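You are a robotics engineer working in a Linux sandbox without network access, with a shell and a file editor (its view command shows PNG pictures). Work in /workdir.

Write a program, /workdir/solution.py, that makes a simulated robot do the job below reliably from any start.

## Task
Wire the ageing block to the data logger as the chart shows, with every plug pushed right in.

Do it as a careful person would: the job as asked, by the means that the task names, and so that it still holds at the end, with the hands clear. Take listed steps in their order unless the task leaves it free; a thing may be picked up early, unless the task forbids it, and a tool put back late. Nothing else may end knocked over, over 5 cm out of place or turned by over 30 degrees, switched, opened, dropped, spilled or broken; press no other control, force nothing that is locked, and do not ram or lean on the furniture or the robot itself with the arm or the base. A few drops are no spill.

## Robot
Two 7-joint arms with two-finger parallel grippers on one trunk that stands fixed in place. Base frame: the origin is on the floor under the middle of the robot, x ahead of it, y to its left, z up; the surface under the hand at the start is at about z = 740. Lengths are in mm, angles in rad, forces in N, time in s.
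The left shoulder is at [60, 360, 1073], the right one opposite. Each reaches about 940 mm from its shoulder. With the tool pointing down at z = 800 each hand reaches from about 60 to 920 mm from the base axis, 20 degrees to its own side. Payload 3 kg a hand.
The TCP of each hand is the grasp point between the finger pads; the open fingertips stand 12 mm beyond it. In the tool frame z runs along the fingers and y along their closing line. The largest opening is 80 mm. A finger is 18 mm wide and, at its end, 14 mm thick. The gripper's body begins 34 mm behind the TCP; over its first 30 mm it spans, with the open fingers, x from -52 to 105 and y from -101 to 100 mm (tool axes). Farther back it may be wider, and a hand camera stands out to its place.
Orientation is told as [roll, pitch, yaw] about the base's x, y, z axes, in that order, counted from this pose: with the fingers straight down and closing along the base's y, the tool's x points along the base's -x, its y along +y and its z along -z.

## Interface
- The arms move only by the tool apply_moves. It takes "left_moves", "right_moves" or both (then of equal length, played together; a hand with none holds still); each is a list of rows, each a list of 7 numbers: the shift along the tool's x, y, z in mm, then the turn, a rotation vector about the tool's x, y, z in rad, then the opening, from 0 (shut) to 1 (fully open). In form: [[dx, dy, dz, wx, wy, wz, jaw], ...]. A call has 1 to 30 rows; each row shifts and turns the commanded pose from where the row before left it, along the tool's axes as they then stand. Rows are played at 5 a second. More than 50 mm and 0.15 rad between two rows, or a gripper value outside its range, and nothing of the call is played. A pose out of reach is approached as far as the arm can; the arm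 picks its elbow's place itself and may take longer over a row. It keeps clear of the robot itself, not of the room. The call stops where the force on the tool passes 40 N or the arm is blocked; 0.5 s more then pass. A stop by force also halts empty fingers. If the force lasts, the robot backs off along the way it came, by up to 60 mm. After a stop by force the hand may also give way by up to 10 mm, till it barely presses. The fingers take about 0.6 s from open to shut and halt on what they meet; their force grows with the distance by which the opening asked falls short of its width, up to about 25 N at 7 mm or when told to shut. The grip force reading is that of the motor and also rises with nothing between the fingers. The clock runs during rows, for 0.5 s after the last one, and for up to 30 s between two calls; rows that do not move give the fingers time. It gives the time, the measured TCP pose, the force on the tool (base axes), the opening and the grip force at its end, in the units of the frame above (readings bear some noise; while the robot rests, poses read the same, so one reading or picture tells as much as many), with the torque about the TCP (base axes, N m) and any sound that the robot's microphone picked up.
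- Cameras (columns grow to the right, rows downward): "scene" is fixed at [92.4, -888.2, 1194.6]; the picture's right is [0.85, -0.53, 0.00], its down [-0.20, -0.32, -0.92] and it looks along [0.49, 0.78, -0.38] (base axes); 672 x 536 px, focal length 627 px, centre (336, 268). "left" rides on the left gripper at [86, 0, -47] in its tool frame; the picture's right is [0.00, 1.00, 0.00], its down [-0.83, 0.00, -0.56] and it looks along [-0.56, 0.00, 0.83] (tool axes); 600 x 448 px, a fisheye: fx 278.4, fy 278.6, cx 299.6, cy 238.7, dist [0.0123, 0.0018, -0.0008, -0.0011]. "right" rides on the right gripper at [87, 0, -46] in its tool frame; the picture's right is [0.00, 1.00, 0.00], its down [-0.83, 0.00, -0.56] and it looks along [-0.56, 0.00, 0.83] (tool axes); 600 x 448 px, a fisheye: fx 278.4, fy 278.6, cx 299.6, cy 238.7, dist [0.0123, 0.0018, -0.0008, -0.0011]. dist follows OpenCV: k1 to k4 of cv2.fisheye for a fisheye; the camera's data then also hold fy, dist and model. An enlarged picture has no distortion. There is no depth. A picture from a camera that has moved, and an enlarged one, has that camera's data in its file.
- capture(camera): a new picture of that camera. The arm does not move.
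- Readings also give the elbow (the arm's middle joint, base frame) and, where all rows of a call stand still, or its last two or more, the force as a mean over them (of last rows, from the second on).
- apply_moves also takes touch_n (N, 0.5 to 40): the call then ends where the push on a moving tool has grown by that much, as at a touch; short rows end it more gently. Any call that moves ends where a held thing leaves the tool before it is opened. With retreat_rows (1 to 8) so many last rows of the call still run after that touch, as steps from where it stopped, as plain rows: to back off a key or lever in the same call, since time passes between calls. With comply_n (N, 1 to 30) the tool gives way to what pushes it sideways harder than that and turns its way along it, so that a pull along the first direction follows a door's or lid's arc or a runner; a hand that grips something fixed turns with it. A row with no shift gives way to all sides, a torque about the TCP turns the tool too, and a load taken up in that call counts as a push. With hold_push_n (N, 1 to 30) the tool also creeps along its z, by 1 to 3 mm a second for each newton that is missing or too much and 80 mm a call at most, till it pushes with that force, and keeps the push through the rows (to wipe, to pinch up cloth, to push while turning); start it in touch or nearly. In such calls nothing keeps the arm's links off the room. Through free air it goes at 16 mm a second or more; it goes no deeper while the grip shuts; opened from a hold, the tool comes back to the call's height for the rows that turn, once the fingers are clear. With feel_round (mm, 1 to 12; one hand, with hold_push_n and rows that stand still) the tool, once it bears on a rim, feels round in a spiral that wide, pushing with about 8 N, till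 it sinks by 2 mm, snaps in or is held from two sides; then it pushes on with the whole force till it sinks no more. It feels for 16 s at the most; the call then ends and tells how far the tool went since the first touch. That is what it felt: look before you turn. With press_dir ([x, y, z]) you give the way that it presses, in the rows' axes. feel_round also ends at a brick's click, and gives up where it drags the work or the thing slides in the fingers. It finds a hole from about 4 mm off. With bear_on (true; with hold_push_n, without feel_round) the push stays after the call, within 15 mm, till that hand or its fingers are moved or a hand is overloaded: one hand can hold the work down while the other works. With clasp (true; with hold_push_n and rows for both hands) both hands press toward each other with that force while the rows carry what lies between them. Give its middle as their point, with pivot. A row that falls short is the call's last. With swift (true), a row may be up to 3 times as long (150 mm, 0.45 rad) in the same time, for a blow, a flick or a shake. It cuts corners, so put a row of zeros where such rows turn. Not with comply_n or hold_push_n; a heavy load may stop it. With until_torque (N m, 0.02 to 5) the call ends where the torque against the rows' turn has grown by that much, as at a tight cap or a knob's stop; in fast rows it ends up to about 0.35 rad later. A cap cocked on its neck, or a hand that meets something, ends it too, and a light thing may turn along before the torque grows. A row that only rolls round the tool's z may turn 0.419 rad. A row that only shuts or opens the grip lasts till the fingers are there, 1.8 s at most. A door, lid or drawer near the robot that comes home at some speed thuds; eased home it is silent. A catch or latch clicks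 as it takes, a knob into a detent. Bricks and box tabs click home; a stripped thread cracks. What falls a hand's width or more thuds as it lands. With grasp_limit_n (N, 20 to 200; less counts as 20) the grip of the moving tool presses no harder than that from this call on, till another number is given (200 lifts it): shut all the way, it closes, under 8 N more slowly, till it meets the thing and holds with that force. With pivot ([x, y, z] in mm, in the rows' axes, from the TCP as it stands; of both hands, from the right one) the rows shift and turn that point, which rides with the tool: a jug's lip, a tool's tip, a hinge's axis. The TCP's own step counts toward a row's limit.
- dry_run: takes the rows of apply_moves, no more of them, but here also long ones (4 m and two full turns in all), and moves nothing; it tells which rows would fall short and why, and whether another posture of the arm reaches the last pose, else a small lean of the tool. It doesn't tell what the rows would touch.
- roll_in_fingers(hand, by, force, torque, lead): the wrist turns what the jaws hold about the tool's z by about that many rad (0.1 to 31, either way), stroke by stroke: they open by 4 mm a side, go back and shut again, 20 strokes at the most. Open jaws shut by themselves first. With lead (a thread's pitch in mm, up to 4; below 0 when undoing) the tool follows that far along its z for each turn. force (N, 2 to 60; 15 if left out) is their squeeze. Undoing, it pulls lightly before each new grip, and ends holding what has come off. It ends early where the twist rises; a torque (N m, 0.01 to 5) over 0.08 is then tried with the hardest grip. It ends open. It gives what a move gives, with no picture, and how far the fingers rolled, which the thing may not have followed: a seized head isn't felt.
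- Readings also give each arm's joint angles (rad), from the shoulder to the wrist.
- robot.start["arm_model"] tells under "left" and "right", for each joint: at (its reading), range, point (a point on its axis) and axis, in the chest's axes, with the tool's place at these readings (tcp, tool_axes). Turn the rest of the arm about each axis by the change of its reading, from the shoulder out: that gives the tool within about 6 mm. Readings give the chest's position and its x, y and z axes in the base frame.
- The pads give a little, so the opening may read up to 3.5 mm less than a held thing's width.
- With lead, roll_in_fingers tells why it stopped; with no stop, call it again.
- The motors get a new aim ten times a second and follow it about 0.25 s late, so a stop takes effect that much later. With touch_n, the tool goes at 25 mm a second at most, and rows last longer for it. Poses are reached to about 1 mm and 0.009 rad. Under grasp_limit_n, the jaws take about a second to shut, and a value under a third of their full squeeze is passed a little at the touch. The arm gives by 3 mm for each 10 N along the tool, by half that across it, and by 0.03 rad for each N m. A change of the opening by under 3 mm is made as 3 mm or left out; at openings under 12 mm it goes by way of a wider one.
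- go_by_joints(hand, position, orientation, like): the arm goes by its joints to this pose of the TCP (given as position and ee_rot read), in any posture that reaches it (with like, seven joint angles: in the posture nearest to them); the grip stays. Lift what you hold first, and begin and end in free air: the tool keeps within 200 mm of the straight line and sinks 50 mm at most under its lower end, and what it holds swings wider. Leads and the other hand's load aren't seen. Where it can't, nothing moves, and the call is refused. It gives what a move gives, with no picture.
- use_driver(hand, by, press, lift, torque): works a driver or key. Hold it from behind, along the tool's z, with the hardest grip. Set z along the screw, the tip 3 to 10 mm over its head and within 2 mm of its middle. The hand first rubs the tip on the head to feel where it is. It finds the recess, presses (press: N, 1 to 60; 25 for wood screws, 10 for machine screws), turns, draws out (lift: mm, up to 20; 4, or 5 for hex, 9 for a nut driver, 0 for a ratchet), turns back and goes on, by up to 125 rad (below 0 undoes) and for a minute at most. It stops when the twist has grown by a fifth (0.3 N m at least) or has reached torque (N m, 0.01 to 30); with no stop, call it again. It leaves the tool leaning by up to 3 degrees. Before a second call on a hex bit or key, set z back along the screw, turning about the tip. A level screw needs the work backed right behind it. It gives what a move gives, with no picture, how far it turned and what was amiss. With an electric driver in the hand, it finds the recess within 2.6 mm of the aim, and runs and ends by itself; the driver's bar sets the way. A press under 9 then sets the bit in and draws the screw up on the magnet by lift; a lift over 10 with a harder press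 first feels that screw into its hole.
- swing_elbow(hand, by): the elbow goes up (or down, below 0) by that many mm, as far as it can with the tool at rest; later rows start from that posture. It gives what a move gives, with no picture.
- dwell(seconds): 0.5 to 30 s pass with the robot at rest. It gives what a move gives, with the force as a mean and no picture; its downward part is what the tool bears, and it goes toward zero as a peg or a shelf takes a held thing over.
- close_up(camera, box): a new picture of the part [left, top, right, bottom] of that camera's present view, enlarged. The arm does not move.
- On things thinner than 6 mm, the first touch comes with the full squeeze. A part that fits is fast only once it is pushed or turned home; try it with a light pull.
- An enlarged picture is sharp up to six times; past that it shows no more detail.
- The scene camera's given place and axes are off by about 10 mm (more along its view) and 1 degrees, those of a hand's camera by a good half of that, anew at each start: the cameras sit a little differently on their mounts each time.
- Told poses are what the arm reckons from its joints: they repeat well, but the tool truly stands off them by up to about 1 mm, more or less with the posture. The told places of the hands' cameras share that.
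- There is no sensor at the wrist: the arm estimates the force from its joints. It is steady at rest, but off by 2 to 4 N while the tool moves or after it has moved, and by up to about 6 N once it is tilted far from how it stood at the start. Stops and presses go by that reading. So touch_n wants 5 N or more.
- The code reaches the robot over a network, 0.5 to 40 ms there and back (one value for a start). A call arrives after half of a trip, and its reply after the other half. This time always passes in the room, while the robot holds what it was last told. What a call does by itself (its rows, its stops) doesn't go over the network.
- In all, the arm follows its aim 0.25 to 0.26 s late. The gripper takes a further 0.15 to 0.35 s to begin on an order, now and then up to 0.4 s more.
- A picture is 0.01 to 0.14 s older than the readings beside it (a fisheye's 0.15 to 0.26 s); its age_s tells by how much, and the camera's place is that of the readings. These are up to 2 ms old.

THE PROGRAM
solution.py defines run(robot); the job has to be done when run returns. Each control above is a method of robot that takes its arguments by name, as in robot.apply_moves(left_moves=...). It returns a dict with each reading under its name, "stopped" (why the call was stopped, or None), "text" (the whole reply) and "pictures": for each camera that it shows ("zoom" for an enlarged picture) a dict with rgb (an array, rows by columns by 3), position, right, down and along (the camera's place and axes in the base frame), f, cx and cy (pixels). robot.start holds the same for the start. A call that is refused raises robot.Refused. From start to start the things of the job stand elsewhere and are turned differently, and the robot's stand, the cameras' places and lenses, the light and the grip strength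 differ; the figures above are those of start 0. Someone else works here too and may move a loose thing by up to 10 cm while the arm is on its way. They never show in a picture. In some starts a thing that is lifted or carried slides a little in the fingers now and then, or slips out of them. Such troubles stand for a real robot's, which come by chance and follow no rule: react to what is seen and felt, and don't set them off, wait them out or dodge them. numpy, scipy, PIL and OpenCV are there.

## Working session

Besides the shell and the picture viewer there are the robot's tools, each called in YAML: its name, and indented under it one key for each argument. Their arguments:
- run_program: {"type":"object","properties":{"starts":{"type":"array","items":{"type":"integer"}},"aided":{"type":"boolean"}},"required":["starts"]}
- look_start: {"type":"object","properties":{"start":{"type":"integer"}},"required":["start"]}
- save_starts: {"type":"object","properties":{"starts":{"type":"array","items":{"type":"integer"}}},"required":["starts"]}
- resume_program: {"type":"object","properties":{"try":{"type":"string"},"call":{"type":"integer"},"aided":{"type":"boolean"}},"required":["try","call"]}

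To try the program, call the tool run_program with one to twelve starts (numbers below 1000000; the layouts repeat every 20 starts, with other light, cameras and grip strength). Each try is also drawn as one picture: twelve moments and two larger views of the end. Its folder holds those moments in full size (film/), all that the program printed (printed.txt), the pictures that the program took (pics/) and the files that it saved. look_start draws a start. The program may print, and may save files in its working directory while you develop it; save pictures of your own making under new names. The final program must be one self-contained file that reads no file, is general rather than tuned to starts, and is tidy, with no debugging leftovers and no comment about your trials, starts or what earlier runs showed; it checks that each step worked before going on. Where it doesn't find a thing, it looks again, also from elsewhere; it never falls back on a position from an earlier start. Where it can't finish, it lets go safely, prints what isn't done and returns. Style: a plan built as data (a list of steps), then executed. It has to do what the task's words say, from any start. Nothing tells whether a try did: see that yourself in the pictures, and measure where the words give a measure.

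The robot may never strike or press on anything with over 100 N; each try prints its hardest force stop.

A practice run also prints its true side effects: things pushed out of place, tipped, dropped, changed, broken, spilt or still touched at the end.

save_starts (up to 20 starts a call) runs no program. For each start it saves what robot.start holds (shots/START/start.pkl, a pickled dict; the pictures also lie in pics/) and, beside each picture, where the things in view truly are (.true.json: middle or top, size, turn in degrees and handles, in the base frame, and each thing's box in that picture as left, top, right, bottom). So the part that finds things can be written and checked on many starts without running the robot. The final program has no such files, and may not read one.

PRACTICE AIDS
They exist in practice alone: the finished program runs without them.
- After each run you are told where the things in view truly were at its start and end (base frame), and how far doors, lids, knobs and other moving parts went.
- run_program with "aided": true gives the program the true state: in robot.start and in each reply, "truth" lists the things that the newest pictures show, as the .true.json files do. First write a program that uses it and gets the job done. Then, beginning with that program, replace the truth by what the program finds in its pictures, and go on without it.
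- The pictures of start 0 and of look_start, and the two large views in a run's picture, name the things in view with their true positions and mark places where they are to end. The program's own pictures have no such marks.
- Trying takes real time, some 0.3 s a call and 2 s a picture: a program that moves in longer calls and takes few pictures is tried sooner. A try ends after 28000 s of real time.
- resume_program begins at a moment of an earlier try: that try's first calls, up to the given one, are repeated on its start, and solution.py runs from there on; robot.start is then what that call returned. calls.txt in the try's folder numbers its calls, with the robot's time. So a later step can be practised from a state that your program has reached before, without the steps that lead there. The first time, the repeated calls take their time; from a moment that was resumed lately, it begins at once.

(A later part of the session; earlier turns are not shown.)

```bash
cd /workdir && wc -l src/*.py && cat src/a_base.py src/b_boxes.py
```

```text
  211 src/a_base.py
  172 src/b_boxes.py
   83 src/c_chart.py
  213 src/d_leads.py
  199 src/e_hand.py
  217 src/f_bench.py
  349 src/g_fetch.py
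  269 src/h_wiring.py
   62 src/i_plan.py
 1775 total
"""Wire the ageing block to the data logger as the wiring chart shows.

Lengths are in mm and angles in degrees unless a name says otherwise.  A heading
is a direction on the table: 0 is straight ahead of the robot, 90 to its left.
"""
from collections import deque
from dataclasses import dataclass, replace
from itertools import islice, product

import cv2
import numpy as np
from scipy.optimize import least_squares
from scipy.spatial.transform import Rotation

TABLE = 740.0
UP = np.array([0.0, 0.0, 1.0])

# Each lead's colour as a share of the table top's red, green and blue.
COLOURS = {"red": (0.98, 0.31, 0.28), "yellow": (1.52, 1.18, 0.32), "green": (0.29, 0.68, 0.41),
           "blue": (0.34, 0.64, 1.13), "black": (0.26, 0.25, 0.26)}

BOX_WIDTH, BOX_DEPTH, BOX_HEIGHT = 210.0, 120.0, 100.0
SOCKET_HEIGHT, SOCKET_PITCH = 45.0, 40.0

PLUG_LENGTH, PLUG_WIDTH, PLUG_HEIGHT = 34.0, 22.0, 13.0
PIN_LENGTH, RELIEF_LENGTH = 15.0, 7.0

PAD_THICKNESS = 8.45
PAD_TIP_EDGE = np.array([8.5, 0.0, 11.5])  # the pads' edge that the camera sees, tool frame


class Trouble(Exception):
    """A step did not work; the message says what was seen or felt."""


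# ---------------------------------------------------------------- geometry

def ahead(heading):
    return np.array([np.cos(np.radians(heading)), np.sin(np.radians(heading)), 0.0])


def leftward(heading):
    return ahead(heading + 90.0)


def bearing(vector):
    return float(np.degrees(np.arctan2(vector[1], vector[0])))


def wrap(angle):
    return (angle + 180.0) % 360.0 - 180.0


def at_height(point, height):
    """The point that lies `height` above the table, over `point`."""
    return np.array([point[0], point[1], TABLE + height])


def body_axes(heading, pitch=0.0):
    """Columns: forward, left and up of a thing whose nose is raised by `pitch`."""
    angles = np.stack(np.broadcast_arrays(heading, -np.asarray(pitch)), axis=-1)
    return Rotation.from_euler("ZY", angles, degrees=True).as_matrix()


def tool_axes(yaw=0.0, lean=0.0, roll=0.0):
    """Fingers down, tipped toward `yaw` by `lean` and to its left by `roll`; the camera trails behind them."""
    return Rotation.from_euler("ZXY", [yaw, roll, -lean], degrees=True).as_matrix() @ np.diag([-1.0, 1.0, -1.0])


@dataclass
class Solid:
    """A cuboid: its centre, its axes as columns and its half sizes along them."""
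    centre: np.ndarray
    axes: np.ndarray
    half: np.ndarray

    @classmethod
    def spanning(cls, origin, axes, low, high):
        low, high = np.array(low, float), np.array(high, float)
        return cls(origin + axes @ (low + high) / 2, axes, (high - low) / 2)

    def corners(self, margin=0.0):
        return self.centre + np.array(list(product((-1, 1), repeat=3))) * (self.half + margin) @ self.axes.T


def least_gap(ours, theirs):
    """The smallest gap between two sets of cuboids; negative where they overlap."""
    (centre_a, axes_a, half_a), (centre_b, axes_b, half_b) = (
        [np.array([getattr(solid, part) for solid in solids]) for part in ("centre", "axes", "half")]
        for solids in zip(*product(ours, theirs)))
    rows_a, rows_b = axes_a.transpose(0, 2, 1), axes_b.transpose(0, 2, 1)
    crossed = np.cross(rows_a[:, :, None], rows_b[:, None]).reshape(-1, 9, 3)
    lines = np.concatenate([rows_a, rows_b, crossed], axis=1)
    apart = (np.abs(lines @ (centre_a - centre_b)[..., None]) - np.abs(lines @ axes_a) @ half_a[..., None]
             - np.abs(lines @ axes_b) @ half_b[..., None])[..., 0]
    length = np.linalg.norm(lines, axis=-1)
    return float(np.where(length > 1e-3, apart / np.maximum(length, 1e-3), -np.inf).max(axis=1).min())


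# ---------------------------------------------------------------- pictures

class View:
    """A picture with its camera.

    `tool` is the hand's position and axes at the time.  `mount` tells how the camera differs
    from its told data: a shift, a turn and a change of focal length.
    """

    def __init__(self, picture, tool=None, mount=np.zeros(7)):
        self.picture, self.tool = picture, tool
        self.rgb = picture["rgb"]
        told = np.array([picture[name] for name in ("right", "down", "along")], float)
        self.position = np.array(picture["position"], float) + mount[:3] @ told
        self.axes = Rotation.from_rotvec(mount[3:6]).as_matrix() @ told
        self.axes[:2] *= 1.0 + mount[6]
        self.focal = np.array([picture["f"], picture.get("fy", picture["f"])])
        self.centre = np.array([picture["cx"], picture["cy"]]) - 0.5
        self.bend = [*picture["dist"][::-1], 1.0] if picture.get("model") == "fisheye" else None

    def remounted(self, mount):
        return View(self.picture, self.tool, mount)

    def project(self, points):
        local = (np.asarray(points, float) - self.position) @ self.axes.T
        if self.bend is None:
            gain = 1.0 / np.maximum(local[..., 2], 1e-3)
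        else:
            radius = np.hypot(local[..., 0], local[..., 1]) + 1e-9
            angle = np.arctan2(radius, local[..., 2])
            gain = angle * np.polyval(self.bend, angle ** 2) / radius
        return self.centre + self.focal * local[..., :2] * gain[..., None]

    def shows(self, points):
        """Which points fall inside the picture."""
        pixels = self.project(points)
        inside = ((pixels > 1) & (pixels < np.array(self.rgb.shape[1::-1]) - 2)).all(-1)
        return inside & (np.linalg.norm((pixels - self.centre) / self.focal, axis=-1) < 1.03
                         if self.bend else True)

    def sample(self, points, image=None):
        """The picture, or an image made from it, at a two-dimensional array of points."""
        image = self.rgb if image is None else image
        return cv2.remap(image.astype(np.float32), self.project(points).astype(np.float32), None, cv2.INTER_LINEAR)

    def covered(self, solids):
        """An image that is 1 where the cuboids stand."""
        image, shares = np.zeros(self.rgb.shape[:2], np.uint8), np.linspace(0, 1, 7)[:, None, None, None]
        for solid in solids:
            corners = solid.corners(2.0)
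            points = shares * corners[:, None] + (1 - shares) * corners
            if ((points - self.position) @ self.axes[2]).min() > 0:
                cv2.fillConvexPoly(image, cv2.convexHull(np.int32(self.project(points).reshape(-1, 2))), 1)
        return image

    def miss(self, point, pixel):
        """How far, in mm across the line of sight, `point` is from where it was seen."""
        distance = np.linalg.norm(np.asarray(point) - self.position, axis=-1)
        return (self.project(point) - pixel) / self.focal * distance[..., None]


def grid(middle, across, down, width, height, scale):
    """The points of a flat rectangle, `scale` of them to the mm, as rows by columns."""
    columns, rows = (
        (np.arange(count) - (count - 1) / 2) / scale
        for count in (round(width * scale), round(height * scale)))
    return middle + columns[None, :, None] * across + rows[:, None, None] * down


def grey(image):
    return image.mean(axis=-1, dtype=np.float32)


def best_match(image, template):
    """(score, offset): where `template` fits best, in pixels from the image's middle."""
    checks = np.indices(image.shape).sum(axis=0) % 2  # keeps blank areas from scoring by chance
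    scores = cv2.matchTemplate(image + checks.astype(np.float32), template, cv2.TM_CCOEFF_NORMED)
    _, score, _, (column, row) = cv2.minMaxLoc(scores)
    if not (0 < row < scores.shape[0] - 1 and 0 < column < scores.shape[1] - 1):
        return 0.0, np.zeros(2)
    peak = [index + vertex(*line) for index, line in (
        (column, scores[row, column - 1:column + 2]), (row, scores[row - 1:row + 2, column]))]
    return score, peak - (np.array(scores.shape[::-1]) - 1) / 2


def vertex(before, peak, after):
    """Where a parabola through three samples peaks, counted from the middle one."""
    return 0.5 * (before - after) / np.minimum(before - 2 * peak + after, -1e-9)


def spot(view, point, across, down, template, scale, reach):
    """(score, point): where a flat pattern is, on its plane and within `reach` of `point`."""
    width, height = np.array(template.shape[::-1]) / scale + 2 * reach
    image = grey(view.sample(grid(point, across, down, width, height, scale)))
    score, (right, below) = best_match(image, template)
    return score, point + (right * across + below * down) / scale


def sweep(view, pattern, scale, planes, margins):
    """(score, point, heading): the plane, of (point, heading, down) ones, that shows `pattern` best."""
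    best = (0.0, None, 0.0)
    for point, heading, down in planes:
        score, seen = spot(view, point, -leftward(heading), down, pattern, scale, np.array(margins))
        if score > best[0]:
            best = (score, seen, heading)
    return best


def shrunk(image, factor):
    return cv2.resize(image.astype(np.float32), None, fx=factor, fy=factor, interpolation=cv2.INTER_AREA)


# ---------------------------------------------------------------- the two boxes

FACE_SCALE = 3.0    # pixels to the mm in patterns of a box's face
SWEEP_SCALE = 0.7   # the same while searching for a box
LABEL_RISE = 25.0   # from a socket up to the middle of its label
FACE_RISE = 12.0    # and to the middle of the strip that holds both


def socket_pattern(shades):
    """One pitch of a socket row; `shades` are the greys of face, plate and holes."""
    points = grid(np.zeros(2), np.array([1, 0]), np.array([0, 1]), SOCKET_PITCH, 28, 4 * FACE_SCALE)
    side, rise = np.abs(points[..., 0]), np.abs(points[..., 1])
    face, plate, hole = shades
    image = np.select([np.hypot(side - 5.5, rise) < 2.8, (side < 16) & (rise < 11)], [hole, plate], face)
    return cv2.GaussianBlur(shrunk(image, 0.25), (0, 0), 0.4 * FACE_SCALE)


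@dataclass
class Box:
    """The ageing block or the logger; `middle` is its third socket, `heading` points into it."""
    name: str
    sockets: str
    shades: tuple
    clutter: float = 0.0            # height of the things on its lid
    middle: np.ndarray = None
    heading: float = 0.0
    face: np.ndarray = None         # how its sockets and labels look

    def socket(self, label):
        return self.middle + (2 - self.sockets.index(label)) * SOCKET_PITCH * leftward(self.heading)

    def seat(self, label, colour=None, gap=0.0):
        """A plug on a socket's axis, its body `gap` from the face."""
        return Plug(colour, self.socket(label) - (PLUG_LENGTH / 2 + gap) * ahead(self.heading), self.heading)

    @property
    def centre(self):
        return self.middle + BOX_DEPTH / 2 * ahead(self.heading)

    def placed(self, x, y, heading, height=TABLE + SOCKET_HEIGHT):
        return replace(self, middle=np.array([x, y, height]), heading=heading)

    def stroke(self, way, left, length):
        """(start, end) of the fingers' stroke on the top edge: from the front if `way` is 1, from behind if -1."""
        along = way * ahead(self.heading)
        start = Pose(at_height(self.centre + left * leftward(self.heading) - (BOX_DEPTH / 2 + 20) * along, 86),
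                     self.heading, -12.0 * way)
        return start, start.shifted((length + 12) * along + 0.25 * length * max(way, 0) * UP)

    def pushed(self, way, left, length):
        """Where a short stroke leaves it."""
        turn = -way * length * left / (left ** 2 + 90.0 ** 2)
        centre = self.centre + (way * length + turn * left) * ahead(self.heading) - 25 * way * turn * leftward(self.heading)
        heading = self.heading + np.degrees(turn)
        return self.placed(*(centre - BOX_DEPTH / 2 * ahead(heading))[:2], heading)

    def solids(self):
        """The casing, and the things on its lid, which stand back from its face."""
        foot, axes, side = at_height(self.middle, 0), body_axes(self.heading), BOX_WIDTH / 2
        return [Solid.spanning(foot, axes, (0, -side, 0), (BOX_DEPTH, side, BOX_HEIGHT)),
                Solid.spanning(foot, axes, (30, -side, 0), (BOX_DEPTH, side, BOX_HEIGHT + self.clutter))]

    def learn_face(self, view):
        self.face = grey(view.sample(grid(self.middle + FACE_RISE * UP, -leftward(self.heading), -UP,
                                          5 * SOCKET_PITCH, 52, FACE_SCALE)))

    def label_pattern(self, label):
        cell = np.hsplit(self.face, 5)[self.sockets.index(label)]
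        margin = round(5 * FACE_SCALE)
        return cell[:round(26 * FACE_SCALE), margin:-margin]

    def marks(self):
        """(socket, rise, pattern) for everything on the face that can be spotted."""
        plate = socket_pattern(self.shades)
        for label in self.sockets:
            yield label, 0.0, plate
            if self.face is not None:
                yield label, LABEL_RISE, self.label_pattern(label)


def sightings(box, view, reach):
    """(socket, rise, pixel) for each plate and label that the picture shows clearly."""
    found = []
    for label, rise, pattern in box.marks():
        point = box.socket(label) + rise * UP
        if view.shows(point):
            score, seen = spot(view, point, -leftward(box.heading), -UP, pattern, FACE_SCALE, reach)
            if score > 0.8:
                found.append((label, rise, view.project(seen)))
    return found


def mark_misses(box, view, seen):
    points = np.array([box.socket(label) + rise * UP for label, rise, _ in seen])
    return view.miss(points, np.array([pixel for *_, pixel in seen]))


def refine_box(box, view, reaches=(9.0, 4.0), least=4):
    """The box as this picture shows it, near where it is thought to be; None if it isn't there."""
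    for reach in reaches:
        seen = sightings(box, view, reach)
        if len(seen) < least:
            return None
        guess = np.array([*box.middle[:2], box.heading, TABLE + SOCKET_HEIGHT])

        def misses(values):
            return np.r_[mark_misses(box.placed(*values), view, seen).ravel(),
                         (values - guess) * [0.02, 0.02, 0.05, 0.1]]

        box = box.placed(*least_squares(misses, guess, loss="soft_l1", f_scale=0.3).x)
    agree = np.linalg.norm(mark_misses(box, view, seen), axis=1) < 0.8
    return box if agree.sum() >= max(least, 0.7 * len(seen)) else None


def search_box(box, view):
    """The box, wherever on the bench this picture shows it; None if it doesn't."""
    pattern, rise = (np.tile(socket_pattern(box.shades), 5), 0.0) if box.face is None else (box.face, FACE_RISE)
    pattern = shrunk(pattern, SWEEP_SCALE / FACE_SCALE)
    point, heading = at_height((660, 0), SOCKET_HEIGHT + rise), 0.0
    for depths, turns, breadth in ((range(-240, 241, 12), range(-36, 37, 6), 350),
                                   (range(-16, 17, 4), range(-6, 7, 2), 15)):
        planes = [(point + [depth, 0, 0], heading + turn, -UP) for depth, turn in product(depths, turns)]
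        _, point, heading = sweep(view, pattern, SWEEP_SCALE, planes, (breadth, 12))
        if point is None:
            return None
    return refine_box(box.placed(*point[:2], heading, point[2] - rise), view, least=5)


# ---------------------------------------------------------------- the hand cameras

def pad_corners(view, opening):
    """(point, pixel) for the outer tip corner of each finger pad; None if they don't stand out."""
    position, axes = view.tool
    scale, found = 4.0, []
    for side in (-1, 1):
        pattern = np.ones((16 * 4, 9 * 4), np.float32)
        pattern[4 * 4:, :5 * 4] = 0
        corner = position + axes @ (PAD_TIP_EDGE + [0, side * (opening / 2 + PAD_THICKNESS), 0])
        outward, down = side * axes[:, 1], -axes[:, 2]
        to_middle = 4 * down - 0.5 * outward
        score, seen = spot(view, corner + to_middle, outward, down,
                           cv2.GaussianBlur(pattern, (0, 0), 1.5), scale, 32)
        shown = grey(view.sample(grid(seen, outward, down, 9, 16, scale)))
        if score < 0.8 or np.median(shown[pattern == 0]) > 0.6 * np.median(shown[pattern == 1]):
            return None
        found.append((corner, view.project(seen - to_middle)))
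    return found


def fit_mount(pad_view, pads, face_views, boxes):
    """(mount, boxes, error): the camera's seat that explains both the pads and the socket rows.

    `face_views` holds (view, sightings of each box).
    """
    def unpack(values):
        places = values[7:].reshape(-1, 3)
        return values[:7], [box.placed(*place) for box, place in zip(boxes, places)]

    def misses(values):
        mount, placed = unpack(values)
        parts = [3.0 * pad_view.remounted(mount).miss(*map(np.array, zip(*pads))).ravel(),
                 mount * np.repeat([0.01, 10.0, 5.0], [3, 3, 1])]
        for view, seen in face_views:
            parts += [mark_misses(box, view.remounted(mount), marks).ravel()
                      for box, marks in zip(placed, seen) if marks]
        return np.concatenate(parts)

    guess = np.concatenate([np.zeros(7), *[[*box.middle[:2], box.heading] for box in boxes]])
    result = least_squares(misses, guess, x_scale="jac")
    return *unpack(result.x), float(np.sqrt(np.mean(result.fun ** 2)))
```

```bash
cd /workdir && cat src/d_leads.py src/e_hand.py
```

```text
# ---------------------------------------------------------------- plugs and cords

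PLUG_HALF = np.array([PLUG_LENGTH, PLUG_WIDTH, PLUG_HEIGHT]) / 2
PLUG_ROUNDING = 1.2

# Points along a cuboid's twelve edges, as (edge direction, the two faces that meet, share of the way).
EDGE_WAYS, EDGE_SIDES, EDGE_SHARES = map(np.array, zip(*[
    (np.eye(3)[axis], np.insert(sides, axis, 0.0), share)
    for axis, count in enumerate((8, 8, 3)) for sides in product((-1.0, 1.0), repeat=2)
    for share in (np.arange(count) + 0.5) / count * 2 - 1]))


@dataclass
class Plug:
    """`centre` is the middle of the body; the pins point along `heading`."""
    colour: str
    centre: np.ndarray
    heading: float
    pitch: float = 0.0
    on_side: bool = False

    @property
    def axes(self):
        return body_axes(self.heading, self.pitch)

    @property
    def half(self):
        return PLUG_HALF[[0, 2, 1]] if self.on_side else PLUG_HALF

    def lying(self, on_side=False):
        """The plug at the same place on the table, flat or on its side."""
        plug = replace(self, on_side=on_side)
        return replace(plug, centre=at_height(self.centre, plug.half[2]))

    def point(self, forward):
        return self.centre + forward * self.axes[:, 0]

    def solid(self):
        front, back = PLUG_LENGTH / 2 + PIN_LENGTH, PLUG_LENGTH / 2 + RELIEF_LENGTH
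        return Solid.spanning(self.centre, self.axes, (-back, *-self.half[1:]), (front, *self.half[1:]))


def likeness(shades, colour):
    """From 0 to 1: how much each pixel, given as a share of the table's, looks like a lead's colour."""
    level = grey(shades)
    tint = shades - level[..., None]
    if colour == "black":
        strength = np.linalg.norm(tint, axis=-1) / (level + 0.1)
        return np.clip(-np.log(level + 1e-3) / np.log(4.0), 0, 1) * np.clip(1.3 - 3.0 * strength, 0, 1)
    wanted = np.array(COLOURS[colour], np.float32) - np.mean(COLOURS[colour], dtype=np.float32)
    along = tint @ wanted / (wanted @ wanted)
    astray = np.linalg.norm(tint - along[..., None] * wanted, axis=-1) / np.linalg.norm(wanted)
    return np.clip(1.25 * (along - 1.5 * np.maximum(astray - 0.2 * along, 0)), 0, 1)


def outline_contrast(view, image, centres, axes, half, step):
    """For many places of a plug's body: how much `image` falls off across its outline."""
    inner = half - PLUG_ROUNDING
    points = (EDGE_SIDES + EDGE_SHARES[:, None] * EDGE_WAYS) * inner
    rays = points - np.einsum("nji,nj->ni", axes, view.position - centres)[:, None]
    outward = np.cross(EDGE_WAYS, rays)
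    breadth = np.linalg.norm(outward, axis=-1, keepdims=True) + 1e-9
    outward *= np.sign((outward * EDGE_SIDES).sum(axis=-1, keepdims=True)) / breadth
    on_outline = (rays * EDGE_SIDES + EDGE_WAYS).prod(axis=-1) < 0
    weights = on_outline * breadth[..., 0] * (EDGE_WAYS @ (inner / [8, 8, 3]))
    inside, outside = (
        view.sample(centres[:, None] + (points + (PLUG_ROUNDING + off) * outward) @ axes.transpose(0, 2, 1), image)
        for off in (-step, step))
    return ((inside - outside) * weights).sum(axis=1) / weights.sum(axis=1)


def fit_plug(view, image, guess, spread, stiffness=0.01):
    """(plug, contrast): the place near `guess` whose outline fits a likeness image best.

    `spread` tells how far off the guess may be: forward, left, up, in heading and in pitch.
    """
    spread, random = np.array(spread, float), np.random.default_rng(0)
    tries = random.uniform(-1.5, 1.5, (1500, 5))
    for step in (2.5, 2.0, 1.5, 1.0, 0.8, 0.7, 0.7):
        changes = tries * spread
        centres = guess.centre + changes[:, :3] @ guess.axes.T
        angles = changes[:, 3:] + [guess.heading, guess.pitch]
        contrast = outline_contrast(view, image, centres, body_axes(*angles.T), guess.half, step)
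        order = np.argsort(stiffness * (tries[:, spread > 0] ** 2).sum(axis=1) - contrast)
        best = tries[order[:25]]
        tries = np.r_[best, np.tile(best, (15, 1)) + 0.6 * (random.permutation(best, axis=0)[random.integers(25, size=375)]
                                                            - best[random.integers(25, size=375)])]
    first = order[0]
    plug = replace(guess, centre=centres[first], heading=wrap(angles[first, 0]), pitch=angles[first, 1])
    return plug, float(contrast[first])


def fit_lying(view, image, guess, spread, stiffness=0.01):
    """The same for a plug on the table, which may lie flat or on its side."""
    flat, upright = (fit_plug(view, image, guess.lying(on_side), spread, stiffness) for on_side in (False, True))
    return flat if flat[1] > 0.9 * upright[1] else upright


def reshaped(mask, *steps):
    """A mask after closing (size above 0) or opening (below 0) it with squares, step by step."""
    mask = np.pad(np.uint8(mask), 50)
    for size in steps:
        mask = cv2.morphologyEx(mask, cv2.MORPH_CLOSE if size > 0 else cv2.MORPH_OPEN, np.ones([abs(size)] * 2))
    return mask[50:-50, 50:-50] > 0


def flat_grid(middle, width, scale):
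    return grid(middle, np.array([1, 0, 0]), np.array([0, 1, 0]), width, width, scale)


def table_shade(view):
    """The colour of the table top in a picture that looks down on it."""
    points = flat_grid(at_height(view.position + [100, 0, 0], 0), 400, 0.2)
    colours = view.sample(points)[view.shows(points)]
    low, high = np.percentile(grey(colours), (55, 85))
    return np.median(colours[(grey(colours) >= low) & (grey(colours) <= high)], axis=0)


class TableMap:
    """The table as one picture shows it, laid out flat at a pixel to the mm."""

    def __init__(self, view, shade, solids, reach):
        self.view = view
        self.points = flat_grid(at_height(view.position, 3.0), 2 * reach, 1)
        self.shades = view.rgb.astype(np.float32) / shade
        self.flat = view.sample(self.points, self.shades)
        shown = view.shows(self.points)
        self.hidden = hidden = shown & (view.sample(self.points, view.covered(solids)) > 0)
        level = grey(self.flat)
        lit = cv2.blur(cv2.morphologyEx(level, cv2.MORPH_CLOSE, np.ones((45, 45))), (15, 15))
        tinted = np.linalg.norm(cv2.blur(self.flat - level[..., None], (3, 3)), axis=-1) > 0.12
        plain = shown & ~tinted & (level > 0.42) & (level < 1.5) & (level > 0.6 * lit)
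        self.top = reshaped(plain | hidden, 11, -41, 91) & shown & ~hidden
        self.bare = self.top & plain
        self.empty = self.bare | shown & ~hidden & ~self.top    # bare, or beyond the edge
        self.low = ~reshaped(~self.empty, -8)                   # nothing bulkier than a cord

    def at(self, layer, points):
        """A layer's values under some points; zero off the map."""
        pixels = np.round(np.asarray(points)[..., 1::-1] - self.points[0, 0, 1::-1]).astype(int)
        inside = ((pixels >= 0) & (pixels < len(layer))).all(axis=-1)
        return layer[tuple(np.moveaxis(np.clip(pixels, 0, len(layer) - 1), -1, 0))] * inside

    def plugs(self, colour):
        """The plugs of one colour that lie in view."""
        image = likeness(self.shades, colour)
        flat = likeness(self.flat, colour)
        patch = reshaped((flat > 0.5) & self.top, 5)
        found = []
        for _ in range(6):
            _, deepest, _, (column, row) = cv2.minMaxLoc(cv2.distanceTransform(np.uint8(patch), cv2.DIST_L2, 5))
            if deepest < 5.5:
                break
            guess = Plug(colour, at_height(self.points[row, column], PLUG_HEIGHT / 2), 0.0)
            plug, contrast = fit_lying(self.view, image, guess, (9, 9, 0, 62, 0), stiffness=0.0)
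            ends = [self.tail(image, replace(plug, heading=plug.heading + turn)) for turn in (0, 180)]
            if contrast > 0.15 and max(ends) > 0.5 and self.stands_alone(flat, plug):
                found.append(replace(plug, heading=wrap(plug.heading + 180 * np.argmax(ends))))
            patch &= ~self.behind([Solid(place.centre, place.axes, place.half) for place in (guess, plug)])
        return found

    def stands_alone(self, flat, plug):
        """Whether table surrounds a plug, and not more of its colour, as in a tangle or a dark gap."""
        body, near, far = (self.behind([Solid(plug.centre, plug.axes, plug.half + [margin, margin, 0])])
                           for margin in (0, 2, 9))
        ring = far & ~near & ~self.hidden
        return (ring.sum() > 0.5 * (far & ~near).sum() and self.top[ring].mean() > 0.7
                and flat[ring].mean() < 0.6 * flat[body].mean())

    def shadows(self, points):
        """Where points above the table appear on the map."""
        eye = self.view.position
        return eye + (points - eye) * (self.points[0, 0, 2] - eye[2]) / (points - eye)[..., 2:]

    def behind(self, solids):
        """The part of the map that some cuboids hide."""
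        mask = np.zeros(self.top.shape, np.uint8)
        for solid in solids:
            pixels = np.round(self.shadows(solid.corners(1.5)) - self.points[0, 0])[:, :2]
            cv2.fillConvexPoly(mask, cv2.convexHull(np.int32(pixels)), 1)
        return mask > 0

    def outside(self, layer, middle, heading, length, width):
        """The area, in square mm, of a rectangle that a layer does not cover."""
        points = grid(middle, ahead(heading), leftward(heading), length, width, 0.5)
        return 4 * int((self.at(layer, points) == 0).sum())

    def tail(self, image, plug):
        """How clearly the dark sleeve and then the cord leave the plug's back."""
        forward, left, _ = plug.axes.T
        sleeve = self.view.sample(grid(plug.point(-21.5), forward, left, 3, 3, 1), grey(self.shades)).mean()
        cord = self.view.sample(grid(plug.point(-32), forward, left, 12, 9, 1), image).max(axis=0).mean()
        return (cord + np.clip(1.3 - 1.5 * sleeve, 0, 1)) / 2

    def cord(self, plug):
        """(point, heading toward the plug) every 6 mm along its cord, as far as it can be followed."""
        image = cv2.blur(likeness(self.flat, plug.colour) * self.top, (3, 3))
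        point, heading, course, lost = self.shadows(plug.point(-26)), plug.heading, [], 0
        turns, steps = np.arange(-40, 41, 4), np.arange(3, 19, 3)[:, None]
        while len(course) < 75 and lost < 4:
            ways = np.array([ahead(heading + turn) for turn in turns])
            evidence = self.at(image, point - steps * ways[:, None]) @ np.linspace(1.5, 0.5, 6) / 6
            best = np.argmax(evidence - 0.002 * np.abs(turns))
            point, heading = point - 6 * ways[best], heading + turns[best]
            lost = lost + 1 if evidence[best] < 0.2 else 0
            course.append((at_height(point, 2.0), heading))
        return course[:len(course) - lost]

    def under(self, course):
        """The part of the map that a cord hides."""
        return self.behind([Solid(point, body_axes(heading), np.array([5, 2.5, 2])) for point, heading in course])


# ---------------------------------------------------------------- the hands

FULL_OPENING = 80.0
ARM_SPAN = 700.0        # shoulder to wrist, a little short of stretched
WRIST_BACK = 207.0      # from the TCP
WRIST_MIDDLE, WRIST_TURN = 43.0, 142.0
ROW_TURN = 8.0
BEARING_DEPTH = 15.0    # the commanded pose lies this far beyond a hand that bears on something
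HOME_JOINTS = [-2.25, 1.37, 2.08, 2.7, -1.03, 1.6, 0.5]     # rad; from here the arm gets all over the bench

# The gripper as cuboids in the tool frame: palm, front box, camera and wrist.
HAND_PARTS = [((-21, -103, -118), (21, 103, -37)), ((-53, -18, -88), (-21, 18, -42)),
              ((21, -18, -90), (113, 18, -52)), ((-55, -55, -330), (55, 55, -118))]


@dataclass
class Pose:
    position: np.ndarray
    yaw: float = 0.0
    lean: float = 0.0
    roll: float = 0.0

    @property
    def angles(self):
        return np.array([self.yaw, self.lean, self.roll])

    @property
    def axes(self):
        return tool_axes(*self.angles)

    def shifted(self, shift):
        return replace(self, position=self.position + shift)

    def backed(self, distance):
        return self.shifted(-distance * self.axes[:, 2])

    def at(self, height):
        return replace(self, position=at_height(self.position, height))

    def steps_to(self, goal, stride, turn=ROW_TURN):
        """Evenly spaced poses up to `goal`, itself included."""
        way, turns = goal.position - self.position, goal.angles - self.angles
        count = int(np.ceil(max(np.linalg.norm(way) / stride, np.abs(turns).sum() / turn, 1e-6)))
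        return [Pose(self.position + way * part, *self.angles + turns * part) for part in np.arange(1, count + 1) / count]

    def solids(self, opening):
        """The room that the gripper takes up at this pose."""
        tips, knuckles = opening / 2 + 14, opening / 2 + 27
        parts = HAND_PARTS + [((-9, -tips, -5), (9, tips, 12)), ((-11, -knuckles, -37), (11, knuckles, -14))]
        axes = self.axes
        return [Solid.spanning(self.position, axes, low, high) for low, high in parts]


class Hand:
    """One arm with its gripper and camera."""

    def __init__(self, robot, name):
        self.robot, self.name = robot, name
        self.side = 1.0 if name == "left" else -1.0
        self.shoulder = np.array([60.0, 360.0 * self.side, 1073.0])
        self.mount = np.zeros(7)
        self.shade = None       # the table's colour to this camera
        self.opening = FULL_OPENING
        self.reply = robot.start
        self.aim = self.tool
        self.yaw = 0.0
        camera, (position, axes) = View(robot.start["pictures"][name]), self.tool
        self.tool_from_camera = camera.axes @ (position - camera.position), camera.axes @ axes

    def reading(self, name):
        return np.array(self.reply[f"{self.name}_{name}"], float)

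    @property
    def tool(self):
        turn = Rotation.from_euler("xyz", self.reading("ee_rot")).as_matrix()
        return self.reading("position"), turn @ tool_axes()

    @property
    def width(self):
        return float(self.reading("gripper_width"))

    @property
    def pose(self):
        position, axes = self.aim
        yaw, roll, dip = Rotation.from_matrix(axes @ tool_axes()).as_euler("ZXY", degrees=True)
        return Pose(position, self.yaw + wrap(yaw - self.yaw), -dip, roll)

    @property
    def home(self):
        return Pose(at_height((370, 470 * self.side), 280))

    def fitted(self, pose):
        """The pose with the yaw that the wrist can take; None if it is out of the arm's reach."""
        along = pose.axes[:, 2]
        way = pose.position - WRIST_BACK * along - self.shoulder
        span = np.hypot(way @ along, np.linalg.norm(np.cross(way, along)) - 88)
        middle = bearing(way) - WRIST_MIDDLE * self.side
        turn = wrap(pose.yaw - middle)
        return replace(pose, yaw=middle + turn) if 215 < span < ARM_SPAN and abs(turn) < WRIST_TURN else None

    def solids(self, pose, opening):
        """The room that the gripper and the forearm take up at a pose."""
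        wrist = pose.position - WRIST_BACK * pose.axes[:, 2]
        return pose.solids(opening) + [Solid.spanning(wrist, body_axes(bearing(self.shoulder - wrist), 10),
                                                      (0, -75, -60), (350, 75, 70))]

    def rows(self, poses):
        (position, axes), rows = self.aim, []
        for pose in poses:
            turn = Rotation.from_matrix(axes.T @ pose.axes).as_rotvec()
            rows.append([*map(float, [*axes.T @ (pose.position - position), *turn]), self.opening / FULL_OPENING])
            position, axes = pose.position, pose.axes
        return {f"{self.name}_moves": rows}

    def path(self, stations, *strides):
        legs = zip([self.pose, *stations], stations)
        return [pose for here, there in legs for pose in here.steps_to(there, *strides)]

    def manages(self, stations):
        """Whether the arm could go through the poses from where it is."""
        return "every row is in reach" in self.robot.dry_run(**self.rows(self.path(stations, 1000, 80)))["text"]

    def feel(self, *stations, stride=40.0, opening=None, settle=0, **options):
        """Go through the poses; returns why the arm stopped early, or None."""
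        if opening is not None:
            self.opening = float(opening)
        poses = self.path(stations, stride) + [stations[-1]] * settle
        for first in range(0, len(poses), 30):
            batch = poses[first:first + 30]
            self.reply = self.robot.apply_moves(**self.rows(batch), **options)
            position, axes = self.tool
            self.yaw = min(batch[::-1], key=lambda pose: np.linalg.norm(pose.position - position)
                           + 100 * np.linalg.norm(pose.axes - axes)).yaw
            lag, twist = batch[-1].position - position, Rotation.from_matrix(axes.T @ batch[-1].axes).as_rotvec()
            if self.reply["stopped"] or np.linalg.norm(lag) > 15 or np.linalg.norm(twist) > 0.1:
                self.aim = position, axes
                return self.reply["stopped"] or "it fell short"
            self.aim = position + lag / 2, axes @ Rotation.from_rotvec(twist / 2).as_matrix()
        return None

    def move(self, *stations, **options):
        stopped = self.feel(*stations, **options)
        if stopped:
            raise Trouble(f"the {self.name} arm stopped: {stopped}")

    def change_posture(self, joints, shift=np.zeros(3)):
        try:
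            self.reply = self.robot.go_by_joints(hand=self.name, position=(self.reading("position") + shift).tolist(),
                                                 orientation=self.reading("ee_rot").tolist(), like=list(joints))
            self.aim = self.tool
        except self.robot.Refused as refusal:
            print(f"the {self.name} arm keeps its posture: {refusal}")

    def unwind(self):
        """At home: take up the usual posture again."""
        if np.abs(self.reading("joint angles") - HOME_JOINTS).max() > 1.0:
            self.change_posture(HOME_JOINTS)

    def unlock(self):
        """Bend the elbow again if it has gone straight; rows cannot do that."""
        joints, inward = self.reading("joint angles"), ahead(bearing(self.shoulder - self.tool[0]))
        if joints[3] < 0.55:
            self.change_posture([*joints[:3].tolist(), 1.0, *joints[4:].tolist()], 35 * inward + 15 * UP)

    def feel_for_hole(self, way):
        """Press lightly along `way` and feel round till what is held sinks in."""
        self.reply = self.robot.apply_moves(**self.rows([self.pose] * 2), hold_push_n=10, feel_round=12,
                                            press_dir=(way @ self.aim[1]).tolist())
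        self.aim = self.tool

    def bear_down(self, force):
        """Press on what the fingers touch, and keep pressing while the other hand works."""
        self.reply = self.robot.apply_moves(**self.rows([self.pose] * 8), hold_push_n=force, bear_on=True,
                                            press_dir=(-UP @ self.aim[1]).tolist())
        position, axes = self.tool
        self.aim = position - BEARING_DEPTH * UP, axes

    def heard(self, sound):
        return sound in self.reply.get("heard", "")

    def set_opening(self, opening):
        self.move(self.pose, opening=opening, settle=4)

    def fingers(self):
        position, axes = self.tool
        return [Solid(position + axes @ [0, side * (self.width / 2 + 14), -14], axes, np.array([11, 15, 26]))
                for side in (-1, 1)]

    def look(self, box=None):
        """A picture from the hand's camera, or an enlarged one of the part `box` of it."""
        if box is None:
            picture = self.robot.capture(camera=self.name)["pictures"][self.name]
        else:
            picture = self.robot.close_up(camera=self.name, box=box)["pictures"]["zoom"]
        camera = View(picture)
        offset, turn = self.tool_from_camera
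        return View(picture, (camera.position + offset @ camera.axes, camera.axes.T @ turn), self.mount)
```

```bash
cd /workdir && cat src/f_bench.py src/c_chart.py
```

```text
# ---------------------------------------------------------------- the bench

SAFE_HEIGHT = 165.0     # the fingers pass over both boxes

# (x, y on the hand's own side, lean) from which a camera may see its dark pads against the light table.
PAD_PLACES = [(480, 310, -35), (440, 380, -35), (520, 260, -42), (460, 480, -25), (540, 420, -35), (420, 240, -40)]


class Bench:
    """What is known about the bench, and the skills that work on it."""

    def __init__(self, robot):
        self.hands = {name: Hand(robot, name) for name in ("left", "right")}
        self.block = Box("ageing block", "ABCDE", (160, 105, 30), clutter=21.0)
        self.logger = Box("data logger", "12345", (60, 160, 25))
        self.chart = None
        self.wiring = {}        # colour: (cell, channel)
        self.plugged = {}       # socket: colour
        self.lying = {}         # colour: its loose plugs, where they were last seen
        self.logger_start = None
        self.pad_places = deque(PAD_PLACES)
        self.troubled = False   # a step has failed and the hands are yet to be brought clear
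        self.refusal = robot.Refused

    @property
    def boxes(self):
        return self.block, self.logger

    def box_of(self, socket):
        return self.block if socket in self.block.sockets else self.logger

    def seat(self, socket, colour=None, gap=0.0):
        return self.box_of(socket).seat(socket, colour, gap)

    def remember(self, box):
        box = box.placed(*box.middle[:2], box.heading)
        if box.name == self.block.name:
            self.block = box
            return
        if self.logger_start and np.linalg.norm(box.centre - self.logger.centre) > 35:
            self.logger_start = box     # farther than a nudge takes it: someone has given it a new place
        self.logger = box

    # ------------------------------------------------------------ getting about

    def obstacles(self):
        solids = [solid for thing in (*self.boxes, self.chart)
                  if thing is not None and thing.middle is not None for solid in thing.solids()]
        return solids + [self.seat(socket, colour).solid() for socket, colour in self.plugged.items()]

    def clearance(self, poses, opening):
        obstacles = self.obstacles()
        return min(least_gap(pose.solids(opening), obstacles) for pose in poses) if obstacles else np.inf

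    def route(self, hand, goal):
        """The stations to `goal`: straight if that is clear, else over the top of everything."""
        here = hand.pose
        raised = [pose.at(max(pose.position[2] - TABLE, SAFE_HEIGHT)) for pose in (here, goal)]
        drawn_back = [pose.shifted([-100, 0, 0]) for pose in raised]
        routes = [[goal], [*raised, goal], [raised[0], *drawn_back, raised[1], goal]]
        enough = min(15.0, self.clearance([here, goal], FULL_OPENING) - 0.5)
        margins = (self.clearance(hand.path(route, 20), FULL_OPENING) for route in routes)
        return next((route for route, margin in zip(routes, margins) if margin >= enough), routes[-1])

    def other(self, hand):
        return self.hands["right" if hand.name == "left" else "left"]

    def park(self, hand):
        if np.linalg.norm(hand.pose.position - hand.home.position) > 20:
            hand.move(*self.route(hand, hand.home))
            hand.unwind()

    def travel(self, hand, goal, **options):
        self.park(self.other(hand))
        hand.move(*self.route(hand, goal), **options)

    def manages(self, hand, first, *rest):
        """Whether a hand could travel to a pose and go on through others."""
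        self.park(self.other(hand))
        return hand.manages([*self.route(hand, first), *rest])

    def look_from(self, hand, pose, box=None, **options):
        self.travel(hand, pose, settle=2, **options)
        return hand.look(box)

    def facing(self, box):
        """A pose from which the camera sees a box's whole face, clear of the fingers."""
        return Pose(at_height(box.middle - 130 * ahead(box.heading), 150), box.heading, 38)

    # ------------------------------------------------------------ the survey

    def find_boxes(self, hand):
        for x, y, height in ((420, 0, 210), (380, 80, 250), (380, -120, 250), (500, 0, 270)):
            view = self.look_from(hand, Pose(at_height((x, y), height), 0, 32))
            found = [search_box(box, view) for box in self.boxes]
            if None not in found:
                for box in found:
                    self.remember(box)
                return view
        raise Trouble("the ageing block and the data logger were not both found")

    def find_pads(self, hand):
        for _ in range(len(self.pad_places)):
            x, y, lean = self.pad_places[0]
            self.pad_places.rotate(-1)
            view = self.look_from(hand, Pose(at_height((x, y * hand.side), 260), 0, lean), opening=FULL_OPENING)
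            pads = pad_corners(view, hand.width)
            if pads:
                mount, _, _ = fit_mount(view, pads, [], [])
                if np.linalg.norm(mount[:3]) < 45 and np.linalg.norm(mount[3:6]) < np.radians(3):
                    hand.mount = mount
                    return view, pads
        raise Trouble(f"the {hand.name} camera does not show the finger pads")

    def calibrate(self, name):
        """Work out how a hand's camera sits, from its own pads and from both socket rows."""
        hand = self.hands[name]
        pad_view, pads = self.find_pads(hand)
        hand.shade = table_shade(pad_view)
        views = [self.find_boxes(hand)]
        between = (self.block.middle + self.logger.middle) / 2
        poses = [Pose(at_height(between - [50, 0, 0], 190), -25 * hand.side, 8), *map(self.facing, self.boxes)]
        views += [self.look_from(hand, pose) for pose in poses]
        boxes = [replace(box, face=None) for box in self.boxes]
        for reach in (12.0, 4.0):
            views = [view.remounted(hand.mount) for view in views]
            seen = [(view, [sightings(box, view, reach) for box in boxes]) for view in views]
            hand.mount, boxes, error = fit_mount(pad_view, pads, seen, boxes)
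        if error > 0.8:
            raise Trouble(f"the {name} camera's pictures disagree by {error:.1f} mm")
        for box, view in zip(boxes, views[-2:]):
            view = view.remounted(hand.mount)
            box = refine_box(box, view, least=5)
            if box is None:
                raise Trouble("a socket row was not where it had just been seen")
            box.learn_face(view)
            self.remember(box)
        self.logger_start = self.logger_start or self.logger

    def study_chart(self):
        hand = self.hands["right"]
        near = (self.block.centre + self.logger.centre) / 2 + [220, 0, 0]
        for back, side, height in ((470, 0, 310), (520, -80, 290), (420, 80, 340)):
            stand = at_height((max(near[0] - back, 400), near[1] + side), height)
            view = self.look_from(hand, Pose(stand, 0, 55), box=[130, 100, 470, 354])
            self.chart = find_chart(view, near)
            self.wiring = self.chart and read_chart(self.chart, view, self.boxes)
            if self.wiring:
                print("chart:", ", ".join(f"{cell}-{colour}-{channel}" for colour, (cell, channel) in self.wiring.items()))
                return
        raise Trouble("the chart could not be read")

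    def note_boxes(self, view, wanted):
        """Bring the boxes' places up to date from a picture; returns the wanted one as seen, or None."""
        found = refine_box(wanted, view) or search_box(wanted, view)
        if found:
            self.remember(found)
        return found

    def relocate(self, hand, box):
        if not self.note_boxes(self.look_from(hand, self.facing(box)), box):
            self.find_boxes(hand)

    def overhead(self, hand, point, height):
        """A pose from which the hand's camera looks down on a point from `height`; None if there is none."""
        for back in (0.2, 0.45, 0.7, 1.0):
            pose = Pose(np.zeros(3), 0.0, np.degrees(np.arctan(back)) - 26)
            pose = pose.shifted(at_height(point, height) - [back * height, 0, 0] - pose.axes @ [87, 0, -46])
            if hand.fitted(pose) and self.clearance([pose], FULL_OPENING) > 20 and self.manages(hand, pose):
                return pose
        return None

    def hand_for(self, point):
        return self.hands["left" if point[1] > 0 else "right"]

    def map_round(self, point):
        """A map of the table round a point; None if no camera gets there."""
        hand = self.hand_for(point)
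        pose = self.overhead(hand, point, 300.0)
        if pose is None:
            return None
        view = self.look_from(hand, pose, opening=FULL_OPENING)
        return TableMap(view, hand.shade, self.obstacles() + hand.fingers(), 380)

    @property
    def forecourt(self):
        """The middle of the free table in front of the boxes."""
        return (self.block.middle + self.logger.middle) / 2 - [130, 0, 0]

    def lookouts(self):
        """Points to look down on, which between them cover the table."""
        return [self.forecourt + [forward, left, 0] for forward, left in (
            (100, 370), (100, -370), (0, 0), (300, 330), (300, -330), (-40, 200), (-40, -200), (100, 560), (100, -560))]

    def survey_leads(self):
        for point in self.lookouts():
            table = self.map_round(point)
            for colour in self.wiring if table else ():
                plugs = table.plugs(colour)
                if len(plugs) > len(self.lying.get(colour, ())):
                    self.lying[colour] = plugs
            if self.lying.keys() == self.wiring.keys():
                return

    def find_plugs(self, colour):
        """(map, plugs): a lead's loose plugs, seen from close above; there may be none."""
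        points = [plug.centre for plug in self.lying.get(colour, ())] + self.lookouts()
        for _ in range(len(points) + 6):
            table = self.map_round(points.pop(0)) if points else None
            plugs = table.plugs(colour) if table else []
            near = [plug for plug in plugs if np.linalg.norm((plug.centre - table.view.position)[:2]) < 260]
            if near:
                self.lying[colour] = plugs
                return table, near
            points[:0] = [plug.centre for plug in plugs[:1]]
        return None, []

# ---------------------------------------------------------------- the chart

CHART_WIDTH, CHART_HEIGHT, CHART_RISE, CHART_TILT = 420.0, 300.0, 251.0, 20.0
CHART_ROWS = -54.0 + 43.4 * np.arange(5)    # down from the board's middle
SWATCH_SIDE, GLYPH_SIDE = 107.0, 155.0      # to either side of it


@dataclass
class Chart:
    middle: np.ndarray
    heading: float

    @property
    def axes(self):
        return body_axes(self.heading, -CHART_TILT)

    def patch(self, view, left, down, width, height):
        _, across, up = self.axes.T
        return view.sample(grid(self.middle + left * across - down * up, -across, -up, width, height, 2.0))

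    def solids(self):
        """The board and its foot."""
        board = np.array([3.0, CHART_WIDTH / 2, CHART_HEIGHT / 2])
        return [Solid(self.middle, self.axes, board),
                Solid.spanning(at_height(self.middle, 0), body_axes(self.heading), (-88, -125, 0), (74, 125, 10))]


def find_chart(view, near):
    """The chart that stands within some 15 cm of `near`; None if the picture doesn't show it."""
    points = grid(np.zeros(2), np.array([1, 0]), np.array([0, 1]), CHART_WIDTH, CHART_HEIGHT, 1.0)
    side = np.abs(points[..., 0])
    off_row = np.abs(points[..., 1, None] - CHART_ROWS).min(axis=-1)
    ink = np.select([points[..., 1] < -111, (np.abs(side - SWATCH_SIDE) < 15) & (off_row < 9),
                     (np.abs(side - 70) < 24) & (off_row < 3), (np.abs(side - GLYPH_SIDE) < 12) & (off_row < 15),
                     (side < 38) & (off_row < 8)], [80, 100, 100, 60, 55], 0)
    point, heading = at_height(near, CHART_RISE), 0.0
    for depths, turns, margins, scale in ((range(-150, 151, 15), range(-24, 25, 8), (200, 30), 0.2),
                                          (range(-16, 17, 4), range(-6, 7, 2), (20, 20), 0.5)):
        planes = [(point + [depth, 0, 0], heading + turn, -body_axes(heading + turn, -CHART_TILT)[:, 2])
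                  for depth, turn in product(depths, turns)]
        score, point, heading = sweep(view, shrunk(-ink, scale), scale, planes, margins)
        if point is None:
            return None
    return Chart(point, heading) if score > 0.5 else None


def glyph(image):
    """The character in the middle of a grey picture, brought to a standard size."""
    ink = np.abs(image - np.median(image))
    count, parts, boxes, _ = cv2.connectedComponentsWithStats(np.uint8(ink > 0.45 * np.percentile(ink, 99)))
    if count < 2:
        return np.zeros(32 * 32)
    left, top, width, height, _ = boxes[1 + boxes[1:, 4].argmax()]
    gain = 26.0 / height
    shift = [[gain, 0, 15.5 - gain * (left + (width - 1) / 2)], [0, gain, 15.5 - gain * (top + (height - 1) / 2)]]
    shape = cv2.GaussianBlur(cv2.warpAffine(ink, np.array(shift), (32, 32)), (0, 0), 1.0).ravel()
    return (shape - shape.mean()) / (shape.std() * 32)


def pair_off(likeness, names, least):
    """One name for each row of `likeness`; None unless each is that row's own clear best."""
    best = likeness.argmax(axis=1)
    if len(set(best)) < len(names) or likeness.max(axis=1).min() < least:
        return None
    return [names[index] for index in best]


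def read_chart(chart, view, boxes):
    """{colour: (cell, channel)}; the characters are read by comparing them with the boxes' labels."""
    swatches = [np.median(chart.patch(view, SWATCH_SIDE, down, 20, 10), axis=(0, 1))
                / np.median(chart.patch(view, SWATCH_SIDE, down + 21, 20, 10), axis=(0, 1)) for down in CHART_ROWS]
    seen, known = (np.array(shades) / np.linalg.norm(shades, axis=1, keepdims=True)
                   for shades in (swatches, list(COLOURS.values())))
    columns = [pair_off(seen @ known.T, list(COLOURS), 0.95)]
    for box, left in zip(boxes, (GLYPH_SIDE, -GLYPH_SIDE)):
        seen = np.array([glyph(grey(chart.patch(view, left, down, 56, 43))) for down in CHART_ROWS])
        known = np.array([glyph(box.label_pattern(label)) for label in box.sockets])
        columns.append(pair_off(seen @ known.T, box.sockets, 0.7))
    if None in columns:
        return None
    return {colour: (cell, channel) for colour, cell, channel in zip(*columns)}
```

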